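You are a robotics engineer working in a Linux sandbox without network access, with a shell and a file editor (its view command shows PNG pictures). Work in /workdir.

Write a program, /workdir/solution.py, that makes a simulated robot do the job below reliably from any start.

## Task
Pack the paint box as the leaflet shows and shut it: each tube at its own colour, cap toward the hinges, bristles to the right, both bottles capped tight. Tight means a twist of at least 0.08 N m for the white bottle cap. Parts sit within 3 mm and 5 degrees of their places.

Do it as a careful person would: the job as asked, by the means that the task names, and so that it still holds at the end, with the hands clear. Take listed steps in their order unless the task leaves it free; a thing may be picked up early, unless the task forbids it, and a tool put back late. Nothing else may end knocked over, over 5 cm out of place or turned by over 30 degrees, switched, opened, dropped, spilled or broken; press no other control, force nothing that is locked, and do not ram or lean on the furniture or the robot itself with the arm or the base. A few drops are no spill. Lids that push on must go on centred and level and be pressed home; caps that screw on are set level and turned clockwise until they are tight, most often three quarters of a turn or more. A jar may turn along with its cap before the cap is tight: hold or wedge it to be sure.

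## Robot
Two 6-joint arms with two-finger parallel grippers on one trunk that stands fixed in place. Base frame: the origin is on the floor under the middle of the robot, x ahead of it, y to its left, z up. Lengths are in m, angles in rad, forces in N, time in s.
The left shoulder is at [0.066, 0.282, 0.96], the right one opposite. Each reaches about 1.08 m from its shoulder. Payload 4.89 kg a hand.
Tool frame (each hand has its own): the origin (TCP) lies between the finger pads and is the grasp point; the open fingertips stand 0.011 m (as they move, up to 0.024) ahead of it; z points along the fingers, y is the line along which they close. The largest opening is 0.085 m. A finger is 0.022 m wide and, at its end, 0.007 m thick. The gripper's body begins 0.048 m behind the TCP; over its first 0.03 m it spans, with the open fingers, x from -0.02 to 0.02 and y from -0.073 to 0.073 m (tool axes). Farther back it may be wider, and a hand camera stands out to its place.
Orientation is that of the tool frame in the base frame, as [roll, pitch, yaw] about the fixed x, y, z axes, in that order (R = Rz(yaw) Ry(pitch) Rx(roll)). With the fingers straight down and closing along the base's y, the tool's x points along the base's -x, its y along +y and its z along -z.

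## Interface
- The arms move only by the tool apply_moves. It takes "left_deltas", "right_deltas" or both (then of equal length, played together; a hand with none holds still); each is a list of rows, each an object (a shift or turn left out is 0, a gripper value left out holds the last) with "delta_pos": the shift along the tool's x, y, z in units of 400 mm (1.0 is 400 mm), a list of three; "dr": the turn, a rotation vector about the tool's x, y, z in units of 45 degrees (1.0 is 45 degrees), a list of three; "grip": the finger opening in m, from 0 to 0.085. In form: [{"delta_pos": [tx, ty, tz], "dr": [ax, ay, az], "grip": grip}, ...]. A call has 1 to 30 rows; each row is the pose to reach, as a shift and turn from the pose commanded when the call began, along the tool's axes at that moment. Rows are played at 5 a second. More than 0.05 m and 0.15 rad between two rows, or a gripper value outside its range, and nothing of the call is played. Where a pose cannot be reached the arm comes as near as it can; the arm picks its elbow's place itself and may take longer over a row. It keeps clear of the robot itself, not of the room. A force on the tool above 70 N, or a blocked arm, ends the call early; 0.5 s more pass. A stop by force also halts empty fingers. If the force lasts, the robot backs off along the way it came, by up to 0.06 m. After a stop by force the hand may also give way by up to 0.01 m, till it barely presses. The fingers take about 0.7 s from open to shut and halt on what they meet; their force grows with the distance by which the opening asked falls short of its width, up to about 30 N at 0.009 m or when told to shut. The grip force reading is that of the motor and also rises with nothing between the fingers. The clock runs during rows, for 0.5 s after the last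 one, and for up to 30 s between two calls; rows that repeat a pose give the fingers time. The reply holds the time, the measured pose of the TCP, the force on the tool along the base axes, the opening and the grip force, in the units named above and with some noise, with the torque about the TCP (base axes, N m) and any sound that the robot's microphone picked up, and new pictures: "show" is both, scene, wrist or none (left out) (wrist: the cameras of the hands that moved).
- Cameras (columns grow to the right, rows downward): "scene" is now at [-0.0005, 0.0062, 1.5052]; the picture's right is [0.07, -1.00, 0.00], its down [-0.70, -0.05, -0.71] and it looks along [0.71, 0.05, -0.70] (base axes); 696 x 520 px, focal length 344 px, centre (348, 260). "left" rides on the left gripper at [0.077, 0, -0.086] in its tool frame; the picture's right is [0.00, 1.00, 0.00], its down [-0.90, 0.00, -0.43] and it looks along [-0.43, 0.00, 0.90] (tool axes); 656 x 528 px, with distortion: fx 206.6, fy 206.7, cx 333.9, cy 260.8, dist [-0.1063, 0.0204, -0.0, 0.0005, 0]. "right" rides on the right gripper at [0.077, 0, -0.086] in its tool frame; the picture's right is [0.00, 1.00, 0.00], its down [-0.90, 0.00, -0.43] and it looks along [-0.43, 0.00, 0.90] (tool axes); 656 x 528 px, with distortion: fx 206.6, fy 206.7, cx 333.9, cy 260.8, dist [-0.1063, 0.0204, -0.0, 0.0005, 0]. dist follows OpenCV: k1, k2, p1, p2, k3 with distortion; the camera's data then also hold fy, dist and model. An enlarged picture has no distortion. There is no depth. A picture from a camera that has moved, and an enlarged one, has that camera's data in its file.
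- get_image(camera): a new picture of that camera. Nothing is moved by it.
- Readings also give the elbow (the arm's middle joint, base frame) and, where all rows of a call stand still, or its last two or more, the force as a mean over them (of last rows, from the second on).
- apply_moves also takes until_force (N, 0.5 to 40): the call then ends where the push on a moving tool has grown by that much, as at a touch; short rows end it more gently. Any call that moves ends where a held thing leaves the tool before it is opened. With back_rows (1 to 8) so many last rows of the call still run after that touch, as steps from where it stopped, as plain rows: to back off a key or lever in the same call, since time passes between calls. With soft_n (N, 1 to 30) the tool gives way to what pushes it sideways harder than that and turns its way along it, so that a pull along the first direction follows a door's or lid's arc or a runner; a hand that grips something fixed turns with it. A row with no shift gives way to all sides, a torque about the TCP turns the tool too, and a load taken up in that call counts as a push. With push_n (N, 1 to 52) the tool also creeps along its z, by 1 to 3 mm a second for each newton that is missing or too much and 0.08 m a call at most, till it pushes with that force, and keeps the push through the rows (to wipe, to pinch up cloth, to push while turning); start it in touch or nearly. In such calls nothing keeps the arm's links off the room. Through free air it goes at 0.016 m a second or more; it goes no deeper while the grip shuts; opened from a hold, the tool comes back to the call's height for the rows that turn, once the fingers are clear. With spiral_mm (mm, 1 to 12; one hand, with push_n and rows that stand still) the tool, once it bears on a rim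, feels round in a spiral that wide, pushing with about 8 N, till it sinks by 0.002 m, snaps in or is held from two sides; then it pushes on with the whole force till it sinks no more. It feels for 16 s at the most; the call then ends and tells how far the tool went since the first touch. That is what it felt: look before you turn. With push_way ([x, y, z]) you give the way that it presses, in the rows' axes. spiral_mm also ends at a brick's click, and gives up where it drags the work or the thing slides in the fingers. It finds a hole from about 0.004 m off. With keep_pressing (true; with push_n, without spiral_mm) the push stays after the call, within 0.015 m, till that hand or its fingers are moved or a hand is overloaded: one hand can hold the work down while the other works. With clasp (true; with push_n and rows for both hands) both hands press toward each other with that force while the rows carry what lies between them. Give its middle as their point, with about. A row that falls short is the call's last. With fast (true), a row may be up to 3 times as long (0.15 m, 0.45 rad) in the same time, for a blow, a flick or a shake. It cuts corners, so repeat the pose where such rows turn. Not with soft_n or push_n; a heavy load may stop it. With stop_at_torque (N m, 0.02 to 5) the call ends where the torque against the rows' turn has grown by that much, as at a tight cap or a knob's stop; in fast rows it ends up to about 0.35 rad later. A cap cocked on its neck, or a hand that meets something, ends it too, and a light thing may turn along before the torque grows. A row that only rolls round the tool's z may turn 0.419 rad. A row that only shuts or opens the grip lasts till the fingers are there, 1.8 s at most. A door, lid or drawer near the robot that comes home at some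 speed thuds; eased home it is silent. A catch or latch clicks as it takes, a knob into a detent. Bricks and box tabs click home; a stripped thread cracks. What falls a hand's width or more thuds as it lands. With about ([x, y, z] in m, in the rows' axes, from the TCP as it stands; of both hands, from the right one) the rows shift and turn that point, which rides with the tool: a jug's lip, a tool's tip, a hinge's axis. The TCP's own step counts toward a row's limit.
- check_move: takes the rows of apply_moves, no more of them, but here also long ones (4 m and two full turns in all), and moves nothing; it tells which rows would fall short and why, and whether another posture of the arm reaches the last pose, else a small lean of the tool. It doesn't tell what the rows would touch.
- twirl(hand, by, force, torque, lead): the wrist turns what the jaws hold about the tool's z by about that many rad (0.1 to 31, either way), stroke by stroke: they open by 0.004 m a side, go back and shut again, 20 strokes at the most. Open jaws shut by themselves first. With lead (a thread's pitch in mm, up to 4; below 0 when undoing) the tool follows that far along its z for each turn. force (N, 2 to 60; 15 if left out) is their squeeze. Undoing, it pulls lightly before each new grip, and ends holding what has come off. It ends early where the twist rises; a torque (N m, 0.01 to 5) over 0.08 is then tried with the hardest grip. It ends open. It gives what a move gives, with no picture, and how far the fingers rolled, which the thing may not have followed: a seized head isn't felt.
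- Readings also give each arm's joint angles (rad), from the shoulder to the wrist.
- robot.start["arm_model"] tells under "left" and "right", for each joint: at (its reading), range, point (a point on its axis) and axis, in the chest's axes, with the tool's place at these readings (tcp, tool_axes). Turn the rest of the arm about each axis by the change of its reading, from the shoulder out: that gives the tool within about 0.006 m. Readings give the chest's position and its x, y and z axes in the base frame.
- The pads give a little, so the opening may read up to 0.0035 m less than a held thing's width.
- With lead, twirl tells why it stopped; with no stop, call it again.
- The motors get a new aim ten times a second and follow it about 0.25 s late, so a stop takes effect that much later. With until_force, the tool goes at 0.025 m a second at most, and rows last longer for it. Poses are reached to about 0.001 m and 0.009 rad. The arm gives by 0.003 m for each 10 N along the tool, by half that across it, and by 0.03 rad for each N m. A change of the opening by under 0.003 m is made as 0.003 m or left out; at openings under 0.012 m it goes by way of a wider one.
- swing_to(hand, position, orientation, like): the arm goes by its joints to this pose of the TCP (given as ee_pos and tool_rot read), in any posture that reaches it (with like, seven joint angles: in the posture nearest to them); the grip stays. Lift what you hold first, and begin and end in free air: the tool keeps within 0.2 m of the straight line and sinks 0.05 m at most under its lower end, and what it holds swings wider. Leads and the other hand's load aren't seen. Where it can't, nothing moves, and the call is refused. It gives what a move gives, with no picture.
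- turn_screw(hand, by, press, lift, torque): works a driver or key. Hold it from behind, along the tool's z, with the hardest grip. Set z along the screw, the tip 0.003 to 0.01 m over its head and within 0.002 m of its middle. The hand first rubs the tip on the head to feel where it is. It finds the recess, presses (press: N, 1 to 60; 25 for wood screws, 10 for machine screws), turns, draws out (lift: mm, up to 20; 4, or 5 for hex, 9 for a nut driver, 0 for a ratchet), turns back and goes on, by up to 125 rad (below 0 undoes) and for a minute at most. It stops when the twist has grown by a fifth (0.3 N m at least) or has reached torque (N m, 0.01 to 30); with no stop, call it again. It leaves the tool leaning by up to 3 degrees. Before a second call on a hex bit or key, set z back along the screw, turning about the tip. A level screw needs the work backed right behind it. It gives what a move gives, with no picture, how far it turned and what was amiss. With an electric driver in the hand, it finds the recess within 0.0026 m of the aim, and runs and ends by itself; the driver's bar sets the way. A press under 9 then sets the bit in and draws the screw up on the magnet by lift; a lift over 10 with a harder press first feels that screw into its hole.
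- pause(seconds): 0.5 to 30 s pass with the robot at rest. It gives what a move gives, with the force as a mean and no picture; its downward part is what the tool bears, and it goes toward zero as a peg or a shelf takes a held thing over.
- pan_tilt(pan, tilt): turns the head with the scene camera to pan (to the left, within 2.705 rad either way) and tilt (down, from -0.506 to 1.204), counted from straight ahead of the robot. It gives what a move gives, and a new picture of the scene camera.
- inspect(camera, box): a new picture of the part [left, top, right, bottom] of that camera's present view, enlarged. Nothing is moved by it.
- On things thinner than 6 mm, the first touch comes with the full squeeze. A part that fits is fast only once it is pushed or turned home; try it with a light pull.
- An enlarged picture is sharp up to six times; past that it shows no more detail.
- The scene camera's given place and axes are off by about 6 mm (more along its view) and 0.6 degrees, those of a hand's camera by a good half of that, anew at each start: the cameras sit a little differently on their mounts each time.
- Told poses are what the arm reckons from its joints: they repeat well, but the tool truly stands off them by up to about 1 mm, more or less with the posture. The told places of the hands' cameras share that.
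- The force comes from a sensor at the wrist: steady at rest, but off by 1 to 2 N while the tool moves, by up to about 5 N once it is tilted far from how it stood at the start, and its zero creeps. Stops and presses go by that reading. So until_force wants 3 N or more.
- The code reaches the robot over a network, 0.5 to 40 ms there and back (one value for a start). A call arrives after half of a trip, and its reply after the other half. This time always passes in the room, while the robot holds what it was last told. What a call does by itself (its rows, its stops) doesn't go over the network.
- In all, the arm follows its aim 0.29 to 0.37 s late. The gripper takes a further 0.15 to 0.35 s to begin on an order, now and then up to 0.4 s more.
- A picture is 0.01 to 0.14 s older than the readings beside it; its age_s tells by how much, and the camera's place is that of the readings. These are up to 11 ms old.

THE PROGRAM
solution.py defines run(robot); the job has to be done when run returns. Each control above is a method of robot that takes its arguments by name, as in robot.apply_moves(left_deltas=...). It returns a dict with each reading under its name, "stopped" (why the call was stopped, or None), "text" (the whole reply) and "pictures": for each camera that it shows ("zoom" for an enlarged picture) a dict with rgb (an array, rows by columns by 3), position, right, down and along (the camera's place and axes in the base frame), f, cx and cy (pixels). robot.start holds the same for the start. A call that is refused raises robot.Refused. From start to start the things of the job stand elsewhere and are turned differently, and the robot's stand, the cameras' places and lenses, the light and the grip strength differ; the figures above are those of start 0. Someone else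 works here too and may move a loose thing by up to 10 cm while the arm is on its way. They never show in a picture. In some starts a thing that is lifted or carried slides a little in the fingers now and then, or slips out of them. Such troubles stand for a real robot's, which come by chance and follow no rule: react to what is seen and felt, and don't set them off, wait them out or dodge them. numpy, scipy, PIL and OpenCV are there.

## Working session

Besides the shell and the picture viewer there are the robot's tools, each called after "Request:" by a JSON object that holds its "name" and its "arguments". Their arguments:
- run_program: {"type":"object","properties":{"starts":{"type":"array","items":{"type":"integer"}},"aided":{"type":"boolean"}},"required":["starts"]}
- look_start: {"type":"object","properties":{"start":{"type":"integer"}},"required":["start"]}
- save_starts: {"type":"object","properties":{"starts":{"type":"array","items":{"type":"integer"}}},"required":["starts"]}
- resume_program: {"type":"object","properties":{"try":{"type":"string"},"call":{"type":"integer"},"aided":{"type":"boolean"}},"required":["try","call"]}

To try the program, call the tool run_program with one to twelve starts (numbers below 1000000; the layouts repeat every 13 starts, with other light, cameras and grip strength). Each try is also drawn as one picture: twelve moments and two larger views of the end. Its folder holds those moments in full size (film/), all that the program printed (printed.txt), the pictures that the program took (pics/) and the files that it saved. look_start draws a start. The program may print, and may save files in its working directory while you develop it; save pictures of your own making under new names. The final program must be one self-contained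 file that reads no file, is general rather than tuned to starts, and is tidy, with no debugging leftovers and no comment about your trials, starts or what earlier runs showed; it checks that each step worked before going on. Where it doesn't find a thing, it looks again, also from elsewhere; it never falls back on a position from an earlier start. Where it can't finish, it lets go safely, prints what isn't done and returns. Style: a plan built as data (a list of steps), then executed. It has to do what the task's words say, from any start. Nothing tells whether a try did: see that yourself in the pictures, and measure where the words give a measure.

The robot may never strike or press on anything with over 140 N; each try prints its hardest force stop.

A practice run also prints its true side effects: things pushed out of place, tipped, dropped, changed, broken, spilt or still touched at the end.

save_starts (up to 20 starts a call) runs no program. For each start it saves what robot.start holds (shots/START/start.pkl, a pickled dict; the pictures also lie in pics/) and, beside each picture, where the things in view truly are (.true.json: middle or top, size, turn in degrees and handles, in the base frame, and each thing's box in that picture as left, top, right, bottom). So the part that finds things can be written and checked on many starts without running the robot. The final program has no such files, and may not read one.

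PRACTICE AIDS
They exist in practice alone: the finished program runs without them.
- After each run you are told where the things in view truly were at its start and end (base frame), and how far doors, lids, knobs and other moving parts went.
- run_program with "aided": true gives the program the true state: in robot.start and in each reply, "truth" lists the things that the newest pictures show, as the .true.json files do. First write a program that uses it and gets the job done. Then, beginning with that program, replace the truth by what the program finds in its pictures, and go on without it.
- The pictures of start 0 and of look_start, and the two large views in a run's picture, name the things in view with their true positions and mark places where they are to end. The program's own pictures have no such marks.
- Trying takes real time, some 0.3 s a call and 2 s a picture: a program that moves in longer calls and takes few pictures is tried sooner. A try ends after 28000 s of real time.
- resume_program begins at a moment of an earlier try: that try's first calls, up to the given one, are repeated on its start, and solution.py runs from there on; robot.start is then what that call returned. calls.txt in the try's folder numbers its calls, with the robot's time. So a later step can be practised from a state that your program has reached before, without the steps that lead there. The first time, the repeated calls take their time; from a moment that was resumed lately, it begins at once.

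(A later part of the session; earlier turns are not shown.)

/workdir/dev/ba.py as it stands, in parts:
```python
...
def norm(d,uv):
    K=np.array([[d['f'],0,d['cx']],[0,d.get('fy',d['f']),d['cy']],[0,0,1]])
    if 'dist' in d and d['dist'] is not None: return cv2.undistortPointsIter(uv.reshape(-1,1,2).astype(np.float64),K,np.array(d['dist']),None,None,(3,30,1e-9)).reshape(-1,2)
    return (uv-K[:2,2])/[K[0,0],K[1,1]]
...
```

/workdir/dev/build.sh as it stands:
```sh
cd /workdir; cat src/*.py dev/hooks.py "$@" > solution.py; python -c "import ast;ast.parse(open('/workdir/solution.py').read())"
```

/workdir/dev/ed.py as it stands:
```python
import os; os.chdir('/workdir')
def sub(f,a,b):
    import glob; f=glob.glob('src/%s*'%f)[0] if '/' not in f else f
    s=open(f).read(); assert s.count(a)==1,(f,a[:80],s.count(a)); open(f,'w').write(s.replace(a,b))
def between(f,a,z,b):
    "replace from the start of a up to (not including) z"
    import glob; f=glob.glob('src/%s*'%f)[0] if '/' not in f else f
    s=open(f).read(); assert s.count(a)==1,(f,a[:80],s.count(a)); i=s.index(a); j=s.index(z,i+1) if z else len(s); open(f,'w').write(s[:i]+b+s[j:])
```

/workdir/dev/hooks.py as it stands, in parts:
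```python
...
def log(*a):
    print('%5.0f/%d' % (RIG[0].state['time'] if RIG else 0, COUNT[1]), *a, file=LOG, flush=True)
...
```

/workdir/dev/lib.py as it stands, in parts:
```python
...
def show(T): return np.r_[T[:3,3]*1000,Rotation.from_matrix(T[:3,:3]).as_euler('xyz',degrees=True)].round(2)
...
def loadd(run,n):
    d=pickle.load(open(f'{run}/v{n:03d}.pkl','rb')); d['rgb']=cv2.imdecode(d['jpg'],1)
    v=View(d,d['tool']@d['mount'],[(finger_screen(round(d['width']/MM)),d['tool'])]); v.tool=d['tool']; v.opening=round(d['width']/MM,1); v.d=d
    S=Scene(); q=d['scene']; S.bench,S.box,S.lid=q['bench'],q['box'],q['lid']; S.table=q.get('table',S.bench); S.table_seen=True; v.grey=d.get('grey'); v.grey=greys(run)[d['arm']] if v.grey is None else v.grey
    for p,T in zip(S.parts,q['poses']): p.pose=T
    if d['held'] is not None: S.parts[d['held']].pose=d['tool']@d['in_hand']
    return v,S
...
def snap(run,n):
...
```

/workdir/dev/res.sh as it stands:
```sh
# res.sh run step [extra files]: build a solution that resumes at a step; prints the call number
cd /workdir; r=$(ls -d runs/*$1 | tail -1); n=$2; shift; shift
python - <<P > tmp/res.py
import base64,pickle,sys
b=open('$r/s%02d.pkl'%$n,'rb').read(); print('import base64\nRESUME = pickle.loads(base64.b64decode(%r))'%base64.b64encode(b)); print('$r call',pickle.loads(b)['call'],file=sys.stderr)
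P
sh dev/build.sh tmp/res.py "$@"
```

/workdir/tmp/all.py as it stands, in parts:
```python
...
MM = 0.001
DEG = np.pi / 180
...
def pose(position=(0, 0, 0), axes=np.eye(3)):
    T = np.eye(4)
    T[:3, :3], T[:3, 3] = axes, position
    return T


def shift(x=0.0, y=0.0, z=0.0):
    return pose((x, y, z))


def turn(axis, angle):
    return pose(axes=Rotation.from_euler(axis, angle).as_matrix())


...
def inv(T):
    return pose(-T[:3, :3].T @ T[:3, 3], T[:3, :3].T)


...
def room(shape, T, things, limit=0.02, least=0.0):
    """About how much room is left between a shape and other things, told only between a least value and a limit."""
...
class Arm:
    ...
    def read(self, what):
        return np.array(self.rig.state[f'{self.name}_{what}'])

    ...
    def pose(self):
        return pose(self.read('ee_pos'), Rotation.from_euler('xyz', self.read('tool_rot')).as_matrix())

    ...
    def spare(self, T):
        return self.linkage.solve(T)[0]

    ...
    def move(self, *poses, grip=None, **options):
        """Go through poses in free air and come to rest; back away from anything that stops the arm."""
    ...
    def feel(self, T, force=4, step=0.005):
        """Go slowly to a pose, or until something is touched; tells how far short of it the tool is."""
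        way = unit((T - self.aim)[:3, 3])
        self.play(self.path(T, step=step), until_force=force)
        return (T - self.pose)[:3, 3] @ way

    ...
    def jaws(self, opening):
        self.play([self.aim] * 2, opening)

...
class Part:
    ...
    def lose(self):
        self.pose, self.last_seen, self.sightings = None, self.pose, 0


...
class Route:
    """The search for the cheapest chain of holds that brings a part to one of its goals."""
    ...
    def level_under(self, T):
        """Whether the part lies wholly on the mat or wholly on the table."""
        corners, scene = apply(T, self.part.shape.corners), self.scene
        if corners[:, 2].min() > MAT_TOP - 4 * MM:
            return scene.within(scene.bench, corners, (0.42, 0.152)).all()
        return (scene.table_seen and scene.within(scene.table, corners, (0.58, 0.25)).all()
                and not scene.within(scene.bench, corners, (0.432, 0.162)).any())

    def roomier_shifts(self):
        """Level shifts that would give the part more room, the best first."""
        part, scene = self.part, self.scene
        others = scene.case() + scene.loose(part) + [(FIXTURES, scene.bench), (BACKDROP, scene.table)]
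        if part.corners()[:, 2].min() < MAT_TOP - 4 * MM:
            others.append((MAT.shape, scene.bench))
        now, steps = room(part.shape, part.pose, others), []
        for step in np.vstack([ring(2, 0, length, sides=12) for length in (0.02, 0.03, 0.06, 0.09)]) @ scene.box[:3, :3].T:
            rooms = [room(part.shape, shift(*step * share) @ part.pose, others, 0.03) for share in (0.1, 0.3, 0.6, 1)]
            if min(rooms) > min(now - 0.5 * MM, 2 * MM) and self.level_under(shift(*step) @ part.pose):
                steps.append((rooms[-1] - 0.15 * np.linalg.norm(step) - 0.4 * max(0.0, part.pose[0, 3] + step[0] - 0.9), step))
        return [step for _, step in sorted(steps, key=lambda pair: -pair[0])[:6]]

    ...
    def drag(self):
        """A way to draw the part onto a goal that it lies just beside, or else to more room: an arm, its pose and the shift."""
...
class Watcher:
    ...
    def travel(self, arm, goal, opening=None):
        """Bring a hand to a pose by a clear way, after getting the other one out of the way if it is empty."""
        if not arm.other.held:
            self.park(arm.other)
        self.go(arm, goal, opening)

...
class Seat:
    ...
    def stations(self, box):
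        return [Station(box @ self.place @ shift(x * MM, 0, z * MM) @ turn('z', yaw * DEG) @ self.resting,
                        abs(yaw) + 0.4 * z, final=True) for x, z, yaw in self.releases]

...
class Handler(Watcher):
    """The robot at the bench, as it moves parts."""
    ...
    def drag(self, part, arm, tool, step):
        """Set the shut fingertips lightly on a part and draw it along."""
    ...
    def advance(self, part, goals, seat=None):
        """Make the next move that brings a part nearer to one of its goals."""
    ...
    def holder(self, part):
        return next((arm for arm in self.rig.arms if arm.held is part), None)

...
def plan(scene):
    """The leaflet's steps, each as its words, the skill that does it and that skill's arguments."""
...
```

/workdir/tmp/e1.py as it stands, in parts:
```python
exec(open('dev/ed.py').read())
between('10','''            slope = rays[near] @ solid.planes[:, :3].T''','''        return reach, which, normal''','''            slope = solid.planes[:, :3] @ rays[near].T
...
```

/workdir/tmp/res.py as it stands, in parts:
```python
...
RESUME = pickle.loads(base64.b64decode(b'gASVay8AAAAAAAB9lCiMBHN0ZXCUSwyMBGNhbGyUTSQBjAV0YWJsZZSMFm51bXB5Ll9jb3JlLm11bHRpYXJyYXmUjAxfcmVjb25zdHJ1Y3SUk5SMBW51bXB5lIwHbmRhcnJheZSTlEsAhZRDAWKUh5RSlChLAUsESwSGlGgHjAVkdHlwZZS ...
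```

Request:
{"name": "resume_program", "arguments": {"try": "051_start114", "call": 292}}

```text
start 114: the program ran to its end; ended at 728 s after 136 calls; force stops 0; side effects: none; picture: runs/055_start114/film.png
truly, at the start (base frame, m): walnut paint box middle [0.795, -0.066, 0.771], turned -95.0 degrees; small white paint tube middle [0.883, 0.265, 0.758], turned -90.0 degrees; small yellow paint tube middle [0.738, 0.216, 0.758], turned -90.0 degrees; small ochre paint tube middle [0.873, 0.144, 0.758], turned -95.0 degrees; small orange paint tube middle [0.748, 0.337, 0.758], turned -100.0 degrees; small crimson paint tube middle [0.878, 0.204, 0.758], turned -100.0 degrees; small violet paint tube middle [0.733, 0.155, 0.758], turned -100.0 degrees; small blue paint tube middle [0.743, 0.277, 0.758], turned -95.0 degrees; small umber paint tube middle [0.888, 0.326, 0.758], turned -95.0 degrees; tube keeper bar middle [0.648, -0.054, 0.759], turned -95.0 degrees; box divider middle [0.843, -0.466, 0.767], turned -95.0 degrees; box dipper middle [0.844, -0.391, 0.767], turned -93.0 degrees; square medium bottle middle [0.925, -0.273, 0.777], turned -130.0 degrees; square medium bottle middle [0.972, -0.35, 0.756], turned -68.0 degrees; short black brush middle [0.641, -0.359, 0.768], turned -95.0 degrees; short black brush middle [0.681, -0.362, 0.768], turned -95.0 degrees
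truly, at the end (base frame, m): walnut paint box middle [0.806, 0.037, 0.771], turned -108.0 degrees; small white paint tube middle [0.888, 0.144, 0.764], turned -110.0 degrees; small yellow paint tube middle [0.877, 0.11, 0.764], turned -110.0 degrees; small ochre paint tube middle [0.866, 0.074, 0.764], turned -109.0 degrees; small orange paint tube middle [0.855, 0.039, 0.764], turned -108.0 degrees; small crimson paint tube middle [0.843, 0.004, 0.764], turned -109.0 degrees; small violet paint tube middle [0.832, -0.031, 0.764], turned -110.0 degrees; small blue paint tube middle [0.822, -0.067, 0.764], turned -111.0 degrees; small umber paint tube middle [0.81, -0.1, 0.764], turned -111.0 degrees; tube keeper bar middle [0.819, 0.033, 0.781], turned -108.0 degrees; box divider middle [0.753, 0.044, 0.773], turned -108.0 degrees; box dipper middle [0.844, -0.389, 0.767], turned -93.0 degrees; square medium bottle middle [0.925, -0.271, 0.777], turned -130.0 degrees; square medium bottle middle [0.972, -0.35, 0.756], turned -68.0 degrees; short black brush middle [0.641, -0.357, 0.769], turned -95.0 degrees; short black brush middle [0.681, -0.36, 0.769], turned -95.0 degrees
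there is no way to move the divider
the divider is not where it was
the divider is not where it was
the divider is not where it was
the divider is not where it was
the divider is not where it was
Stopped, as not flat. Not done: slide the divider in
```

```bash
cd /workdir && cut -c1-230 runs/055_start114/log.txt | head -90
```

```text
    0/292 == step 12 slide the divider in
    0/292 route divider 0s r(0.86,-0.47) y-5 l1/10 o3 c5.9 | r(0.76,-0.07) y-5 l1/10 o6 c3.1
  424/296   settled v2 divider [73, 73, 74] [-0.8 -2.5  5.1  0.1  0.3  0.1]
  424/296 route divider 0s r(0.84,-0.47) y-5 l-0/-0 o12 c0.0 | r(0.74,-0.07) y-5 l0/0 o6 c0.0
  427/300   settled v4 divider [72, 72, 73] [ 0.2 -0.4 -0.  -0.   0.  -0. ]
  434/305   feel 0.2 [-0.4 -0.1  0.2] [0.1 0.2 1. ]
  435/306   jaws -5.0 -> 4.1 34.5 [0.2 0.2 0.6]
  436/307 route divider 0s r(0.74,-0.07) y-4 l-0/0 o6 c0.0
  440/309   box v5 True [-0.1  0.3 -0.4  0.  -0.  -0.1]
  440/310   load v6 [59, 61] [-0.1 -0.1  0.   0.  -0.  -0.2] 
  442/312   box v7 True [-0.1  0.   0.  -0.  -0.   0. ]
  442/313   load v8 [51, 54] [-0.  -0.  -0.1  0.1 -0.  -0. ] 
  451/318    > apply_moves stopped in row 16 (right hand): touch
  451/318   feel 16.3 [ 0.4  0.  16.3] [ 0.6  0.1 -0.3]
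  452/319   press [-0.9  0.4 12. ] [-2.8 -0.8  2.2] [0.1 0.1 0. ]
  456/321   feel 0.2 [-0.3  0.3  0.2] [-1.3 -0.3  4.6]
  457/322   jaws 10.1 -> 9.9 0.0 [ 0.6 -0.3  0.1]
  458/324   box v9 True [ 0.4 -0.1  0.5  0.   0.  -0. ]
  458/324 seated divider True [76] [-0.2  0.1  0.3  0.2  0.2  0.2] 
  458/324 seated divider True [76] [-0.2  0.1  0.3  0.2  0.2  0.2] 
  458/324 #### now lay it flat
  458/324 route divider 11s 
  458/324   drag None
  458/324 TROUBLE there is no way to move the divider [73, 76] [76, 76]
  479/331   box v12 True [-0.3  0.1 -0.2  0.  -0.  -0. ]
  479/331   settled v12 divider [50, 61, 56] [ 0.6 -0.4  0.1  0.   0.  -0.2]
  479/331   find_near v12 divider [50, 56, 56, 61] [740.7 -72.1 772.3   0.    0.   85.6] 
  479/331 route divider 12s 
  479/331   drag ('left', array([740.4, -75.1, 811.6, 180. ,   0. ,  85.3]), array([ 7.4, 89.7, -0. ]))
  503/336   box v14 True [ 0.  -0.3  0.9 -0.   0.  -0.1]
  503/336   settled v14 divider [66, 67, 65] [ 0.3 -0.9 -0.  -0.   0.   0.1]
  507/338    > apply_moves stopped in row 8 (left hand): touch
  507/338   feel 16.0 [ 0.8  0.1 16. ] [-0.1  0.1  0.9]
  513/339   press [  0.1  -3.  -16.6] [ 0.3 -9.1  2.5] [-0.2 -0.  -0. ]
  517/344   box v16 True [-20.1  -1.3  -0.3   0.   -0.   -2.4]
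  517/344   settled v16 divider [15, 27, 27] [-5.5 -0.8 -1.  -0.9  0.7  3.5]
  517/344 TROUBLE the divider is not where it was [27, 27] [27, 27]
  527/351   box v19 True [ 0.1 -0.2 -0.8  0.  -0.  -0.1]
  527/351   settled v19 divider [52, 52, 52] [ 0. -0.  0. -0.  0. -0.]
  527/351   find_near v19 divider [52, 52, 52, 54] [741.  -48.9 773.   -0.    0.   82.7] 
  527/351 route divider 13s 
  527/351   drag ('left', array([740.6, -51.8, 812.4, 180. ,   0. ,  82.7]), array([11.4, 89.3, -0. ]))
  550/355   box v21 True [-0.7  0.1  0.5 -0.   0.   0.1]
  550/355   settled v21 divider [59, 61, 54] [ 0.1 -0.4 -0.  -0.   0.  -0. ]
  554/357    > apply_moves stopped in row 8 (left hand): touch
  554/357   feel 15.1 [-0.5  0.2 15.1] [ 0.8 -0.3  1.6]
  560/358   press [ -0.2  -3.7 -18.9] [ -2.5 -10.    3.6] [-0.2  0.  -0.1]
  564/363   box v23 True [-20.2  -1.1   0.3  -0.   -0.   -2.7]
  564/363   settled v23 divider [16, 25, 25] [-4.1 -6.7 -0.  -0.  -0.   0.3]
  564/363 TROUBLE the divider is not where it was [25, 25] [27, 27]
  573/370   box v26 True [ 0.  -0.2 -0.6  0.  -0.  -0.1]
  573/370   settled v26 divider [50, 50, 50] [-0.  -0.  -0.  -0.  -0.  -0.1]
  573/370   find_near v26 divider [50, 50, 50, 50] [742.5 -25.6 773.   -0.   -0.   80.2] 
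  573/370 route divider 16s 
  573/370   drag ('left', array([742. , -28.5, 812.3, 180. ,   0. ,  80. ]), array([15.6, 88.6, -0. ]))
  600/374   box v28 True [-0.8  0.3  0.6 -0.   0.   0.1]
  600/374   settled v28 divider [61, 61, 58] [-0.2 -0.4 -0.  -0.   0.  -0.5]
  604/376    > apply_moves stopped in row 8 (left hand): touch
  604/376   feel 15.3 [ 0.5 -0.1 15.3] [0.6 0.2 0.6]
  610/377   press [ -0.2  -4.  -18.5] [ -1.4 -10.3   3.1] [-0.2  0.1 -0.1]
  614/382   box v30 True [-20.   -1.5   0.    0.   -0.   -2.5]
  614/382   settled v30 divider [17, 28, 25] [-3.9 -6.2 -0.   0.  -0.   0.4]
  614/382 TROUBLE the divider is not where it was [28, 25] [29, 28]
  624/389   box v33 True [ 0.3 -0.2 -0.6  0.  -0.  -0.2]
  624/389   settled v33 divider [50, 49, 50] [0.  0.  0.  0.  0.  0.1]
  624/389   find_near v33 divider [50, 50, 50, 53] [744.7  -2.4 773.    0.    0.   77.5] 
  624/389 route divider 16s 
  624/389   drag ('left', array([744.1,  -5.4, 812.4, 180. ,   0. ,  77.4]), array([19.7, 87.8, -0. ]))
  650/393   box v35 True [-0.9  0.1  0.6 -0.   0.   0.1]
  650/393   settled v35 divider [62, 60, 58] [-0.2 -0.5 -0.1 -0.   0.  -0.3]
  653/395    > apply_moves stopped in row 8 (left hand): touch
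  653/395   feel 15.0 [ 0.2 -0.4 15. ] [ 0.3 -0.1  0.9]
  659/396   press [ -0.5  -3.  -20.4] [-0.5 -8.3  3.4] [-0.1 -0.  -0.1]
  663/401   box v37 True [-20.5  -1.2   0.1   0.   -0.   -2.6]
  663/401   settled v37 divider [16, 29, 29] [-5.1 -5.4 -1.4  0.2  1.9  0.1]
  663/401 TROUBLE the divider is not where it was [29, 29] [29, 29]
  673/408   box v40 True [ 0.5 -0.  -0.6  0.  -0.  -0.1]
  673/408   settled v40 divider [48, 48, 49] [ 0.1  0.1  0.   0.   0.  -0. ]
  673/408   find_near v40 divider [48, 49, 49, 53] [748.2  20.5 773.3   0.    0.   74.8] 
  673/408 route divider 13s 
  673/408   drag ('left', array([747.4,  17.6, 812.7, 180. ,   0. ,  74.7]), array([23.7, 86.8, -0. ]))
  697/412   box v42 True [-1.   0.1  0.4 -0.   0.   0.1]
  697/412   settled v42 divider [60, 60, 58] [-0.4 -0.5 -0.  -0.   0.  -0.3]
  701/414    > apply_moves stopped in row 8 (left hand): touch
  701/414   feel 14.9 [-0.3  0.3 14.9] [ 0.5 -0.3  0.6]
  707/415   press [ -0.6  -3.3 -18.8] [-1.4 -9.6  3.2] [-0.   0.1 -0.1]
  711/420   box v44 True [-20.3  -1.3   0.1   0.   -0.   -2.6]
  711/420   settled v44 divider [16, 28, 28] [-4.5 -5.4 -1.7 -0.4  1.2  0.4]
  711/420 TROUBLE the divider is not where it was [28, 28] [28, 28]
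  720/427   box v47 True [ 0.5 -0.2 -0.6  0.  -0.  -0.1]
```

View /workdir/runs/055_start114/film.png

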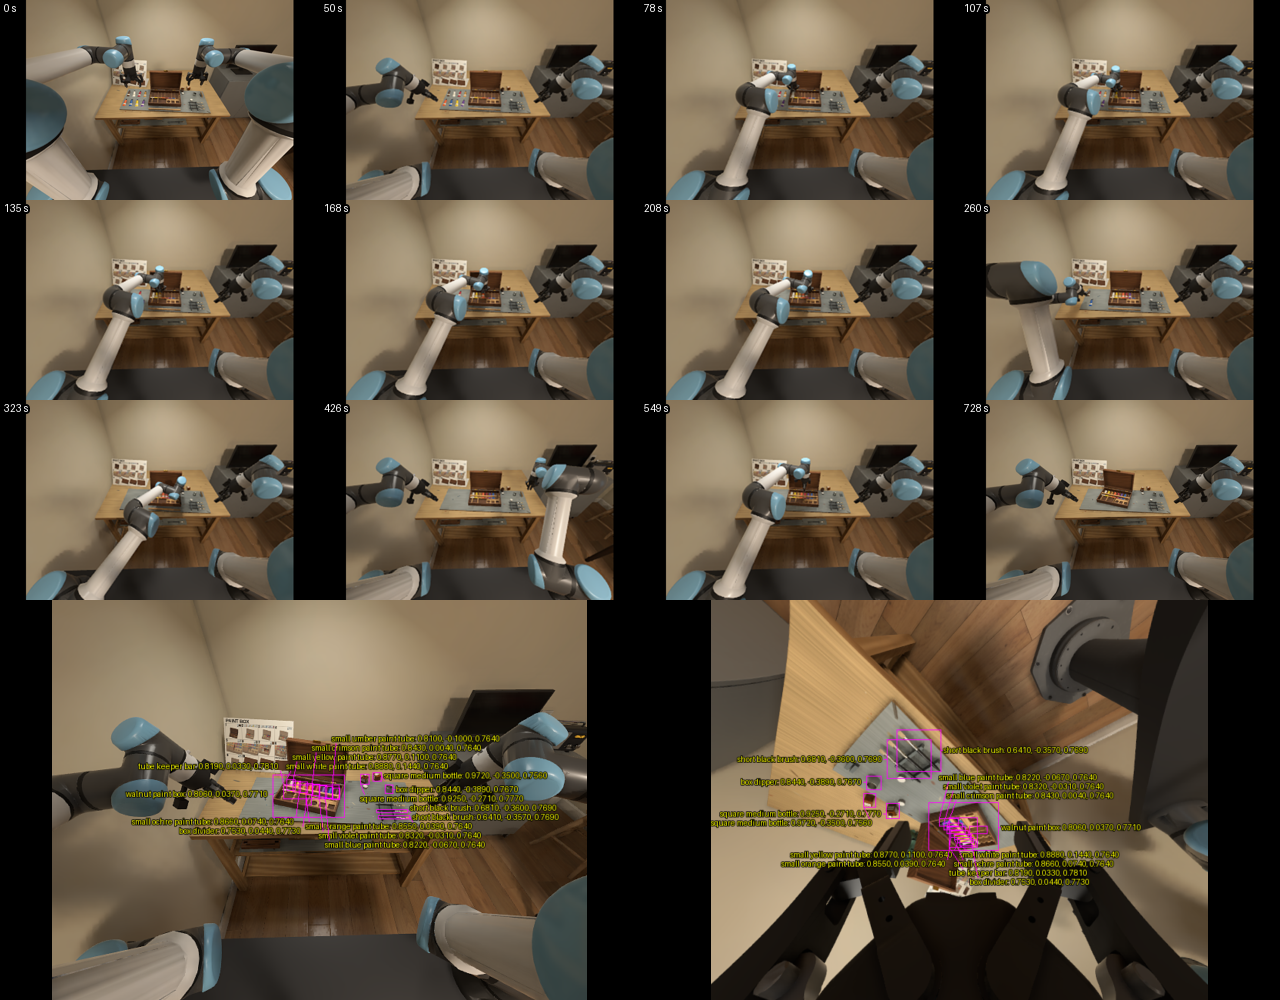

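```bash
cd /workdir && cat > dev/t95.py <<'E'
exec(open('dev/lib.py').read())
import re
pk=snap('051_start114',13); S=pk.scene; t=time.time()
print('divider in groove',[(s*1000).round() for s in Route(S,pk.rig.arms,S.divider).roomier_shifts()],'%.1fs'%(time.time()-t))
pk=snap('051_start118',9); S=pk.scene; P=S.tubes['umber']
L=open('runs/051_start118/log.txt').read(); n=int(re.findall(r'find_near v(\d+) umber',L)[0]); print(re.findall(r'.*drag.*',L)[:3])
P.pose=loadd('runs/051_start118',n+1)[1].tubes['umber'].pose; P.searches=1; t=time.time()
r=Route(S,pk.rig.arms,P,plan(S)[9][3].stations(S.box)); print('umber',[(s*1000).round().tolist() for s in r.roomier_shifts()],'%.1fs'%(time.time()-t)); d=r.drag(); print(d and (show(d[1]),d[2]*1000))
E
python dev/t95.py; python - <<'E'
exec(open('dev/ed.py').read())
sub('60_',"""            rooms = [room(part.shape, shift(*step * share) @ part.pose, others, 0.03) for share in (0.1, 0.3, 0.6, 1)]
            if min(rooms) > min(now - 0.5 * MM, 2 * MM) and self.level_under(shift(*step) @ part.pose):
                steps.append((rooms[-1] - 0.15 * np.linalg.norm(step) - 0.4 * max(0.0, part.pose[0, 3] + step[0] - 0.9), step))
""","""            length = np.linalg.norm(step)
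            way = [shift(*step * share) @ part.pose for share in np.linspace(0, 1, int(length / (2.5 * MM)))[1:]]
            if self.level_under(way[-1]) and all(room(part.shape, T, others) > min(now - 0.5 * MM, 2 * MM) for T in way):
                steps.append((room(part.shape, way[-1], others, 0.03) - 0.15 * length - 0.4 * max(0.0, way[-1][0, 3] - 0.9), step))
""")
E
echo ---; python dev/t95.py
cat > dev/x6.py <<'E'

RESUME['stop'] = 13
_pack = Handler.pack
def pack_flat(self, part, seat):
    S = self.scene
    while not self.holder(part): self.advance(part, seat.stations(S.box), seat)
    arm = self.holder(part); spot = S.bench @ shift(-.25, -.05, .016)
    tool = spot @ turn('y', 50 * DEG) @ inv(arm.in_hand)
    tool = max((tool, spot @ turn('y', -50 * DEG) @ inv(arm.in_hand), spot @ turn('y', -50 * DEG) @ turn('z', np.pi) @ inv(arm.in_hand)), key=lambda T: min(arm.spare(T), .03) - .001 * T[0, 0])
    self.travel(arm, shift(z=.06) @ tool); arm.feel(tool); arm.jaws(.03); part.pose = arm.pose @ arm.in_hand; arm.held = None
    arm.move(arm.aim @ shift(z=-.05))
    log('#### dropped flat; pack'); part.lose(); _pack(self, part, seat)
Handler.pack = pack_flat
E
sh dev/res.sh 051_start114 12 dev/x6.py
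```

```text
divider in groove [array([ 8., 90., -0.])] 0.1s
['  286/215   drag None', "  298/222   drag ('left', array([ 909.4,  458.4,  785.9, -179.5,  -20. ,   88.6]), array([ 0.7, 30. ,  0. ]))"]
umber [[1.0, 30.0, 0.0], [-29.0, 53.0, 0.0], [-51.0, 31.0, 0.0], [1.0, 60.0, 0.0], [-77.0, 47.0, 0.0], [-43.0, 79.0, 0.0]] 0.2s
(array([ 909.36,  458.39,  785.95, -179.51,  -19.99,   88.56]), array([ 0.71, 29.99,  0.  ]))
---
divider in groove [] 0.0s
['  286/215   drag None', "  298/222   drag ('left', array([ 909.4,  458.4,  785.9, -179.5,  -20. ,   88.6]), array([ 0.7, 30. ,  0. ]))"]
umber [[1.0, 30.0, 0.0], [-29.0, 53.0, 0.0], [-51.0, 31.0, 0.0], [1.0, 60.0, 0.0], [-77.0, 47.0, 0.0], [-43.0, 79.0, 0.0]] 0.4s
(array([ 909.36,  458.39,  785.95, -179.51,  -19.99,   88.56]), array([ 0.71, 29.99,  0.  ]))runs/051_start114 call 292
```

Request:
{"name": "resume_program", "arguments": {"try": "051_start114", "call": 292}}

```text
start 114: the program ran to its end; ended at 531 s after 69 calls; force stops 0; side effects: none; picture: runs/056_start114/film.png
truly, at the start (base frame, m): walnut paint box middle [0.795, -0.066, 0.771], turned -95.0 degrees; small white paint tube middle [0.883, 0.265, 0.758], turned -90.0 degrees; small yellow paint tube middle [0.738, 0.216, 0.758], turned -90.0 degrees; small ochre paint tube middle [0.873, 0.144, 0.758], turned -95.0 degrees; small orange paint tube middle [0.748, 0.337, 0.758], turned -100.0 degrees; small crimson paint tube middle [0.878, 0.204, 0.758], turned -100.0 degrees; small violet paint tube middle [0.733, 0.155, 0.758], turned -100.0 degrees; small blue paint tube middle [0.743, 0.277, 0.758], turned -95.0 degrees; small umber paint tube middle [0.888, 0.326, 0.758], turned -95.0 degrees; tube keeper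 bar middle [0.648, -0.054, 0.759], turned -95.0 degrees; box divider middle [0.843, -0.466, 0.767], turned -95.0 degrees; box dipper middle [0.844, -0.391, 0.767], turned -93.0 degrees; square medium bottle middle [0.925, -0.273, 0.777], turned -130.0 degrees; square medium bottle middle [0.972, -0.35, 0.756], turned -68.0 degrees; short black brush middle [0.641, -0.359, 0.768], turned -95.0 degrees; short black brush middle [0.681, -0.362, 0.768], turned -95.0 degrees
truly, at the end (base frame, m): walnut paint box middle [0.795, -0.066, 0.771], turned -95.0 degrees; small white paint tube middle [0.852, 0.056, 0.764], turned -96.0 degrees; small yellow paint tube middle [0.848, 0.02, 0.764], turned -95.0 degrees; small ochre paint tube middle [0.845, -0.016, 0.764], turned -96.0 degrees; small orange paint tube middle [0.843, -0.051, 0.764], turned -95.0 degrees; small crimson paint tube middle [0.839, -0.088, 0.764], turned -94.0 degrees; small violet paint tube middle [0.837, -0.124, 0.764], turned -94.0 degrees; small blue paint tube middle [0.835, -0.16, 0.764], turned -95.0 degrees; small umber paint tube middle [0.831, -0.195, 0.764], turned -93.0 degrees; tube keeper bar middle [0.808, -0.068, 0.781], turned -94.0 degrees; box divider middle [0.741, -0.072, 0.773], turned -95.0 degrees; box dipper middle [0.844, -0.391, 0.767], turned -93.0 degrees; square medium bottle middle [0.925, -0.273, 0.777], turned -130.0 degrees; square medium bottle middle [0.972, -0.35, 0.756], turned -68.0 degrees; short black brush middle [0.641, -0.359, 0.769], turned -95.0 degrees; short black brush middle [0.681, -0.362, 0.769], turned -95.0 degrees
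```

```bash
cd /workdir && grep -E "route|####|seated|TROUBLE|find_near" runs/056_start114/log.txt | cut -c1-210; cat src/*.py > solution.py && python -c "import ast;ast.parse(open('solution.py').read())" && cp solution.py tmp/tidy_v3.py && diff tmp/tidy_v2.py solution.py; md5sum solution.py
```

```text
    0/292 route divider 0s r(0.86,-0.47) y-5 l1/10 o3 c5.9 | r(0.76,-0.07) y-5 l1/10 o6 c3.1
  424/296 route divider 0s r(0.84,-0.47) y-5 l-0/-0 o12 c0.0 | r(0.74,-0.07) y-5 l0/0 o6 c0.0
  446/310 #### dropped flat; pack
  460/318   find_near v7 divider [62, 63, 66, 66] [ 761.1  179.2  754.   113.2   90.  -161.9] 
  460/318 route divider 3s l(0.74,0.18) y-5 l-0/0 o12 c1.7 | l^(0.58,-0.03) y-5 l-45/4 o6 c2.3 | r^(0.62,-0.07) y4 l45/19 o12 c4.5 | r(0.76,-0.07) y-5 l2/20 o6 c3.3
  479/327 route divider 2s l^(0.58,-0.03) y-5 l-45/4 o6 c1.3 | r^(0.62,-0.07) y4 l45/19 o12 c4.5 | r(0.76,-0.07) y-5 l2/20 o6 c3.3
  504/342 route divider 0s r(0.76,-0.07) y-5 l1/20 o6 c0.3
  526/359 seated divider True [75] [-0.1  0.3  0.5  0.2  0.1 -0. ] 
  526/359 seated divider True [75] [-0.1  0.3  0.5  0.2  0.1 -0. ] 
408c408
<     *pinch((0, 0, 6), 4, 6, ACROSS), *pinch((0, 24, 6), 4, 6, ACROSS, cost=1), *pinch((0, -24, 6), 4, 6, ACROSS, cost=1),
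---
>     *[grip for y in (0, 16, -16, 24, -24) for grip in pinch((0, y, 6), 4, 6, ACROSS, cost=3 * (y != 0))],
1512,1514c1512,1515
<             rooms = [room(part.shape, shift(*step * share) @ part.pose, others, 0.03) for share in (0.1, 0.3, 0.6, 1)]
<             if min(rooms) > min(now - 0.5 * MM, 2 * MM) and self.level_under(shift(*step) @ part.pose):
<                 steps.append((rooms[-1] - 0.15 * np.linalg.norm(step) - 0.4 * max(0.0, part.pose[0, 3] + step[0] - 0.9), step))
---
>             length = np.linalg.norm(step)
>             way = [shift(*step * share) @ part.pose for share in np.linspace(0, 1, int(length / (2.5 * MM)))[1:]]
>             if self.level_under(way[-1]) and all(room(part.shape, T, others) > min(now - 0.5 * MM, 2 * MM) for T in way):
>                 steps.append((room(part.shape, way[-1], others, 0.03) - 0.15 * length - 0.4 * max(0.0, way[-1][0, 3] - 0.9), step))
1883,1886c1884,1887
<     def take(self, part, hold):
<         """Close a hand on a part, unless a close look shows that it may need another grip; tells whether it did."""
<         thought = part.pose
<         leeway = 2.5 if hold.cost > POOR_HOLD and not part.sightings else 8 if part.sightings < 3 else 20
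---
>     def take(self, part, hold, roundabout=False):
>         """Close a hand on a part, unless a close look shows that there may be a better grip or way; tells whether it did."""
>         thought, poor = part.pose, roundabout or hold.cost > POOR_HOLD
>         leeway = 2.5 if poor and not part.sightings else 8 if part.sightings < 3 else 20
1988c1989
<             if self.take(part, hold):
---
>             if self.take(part, hold, roundabout=len(holds) > 2):
3f3f32b8c8dafabba5168a9609863047  solution.py
```

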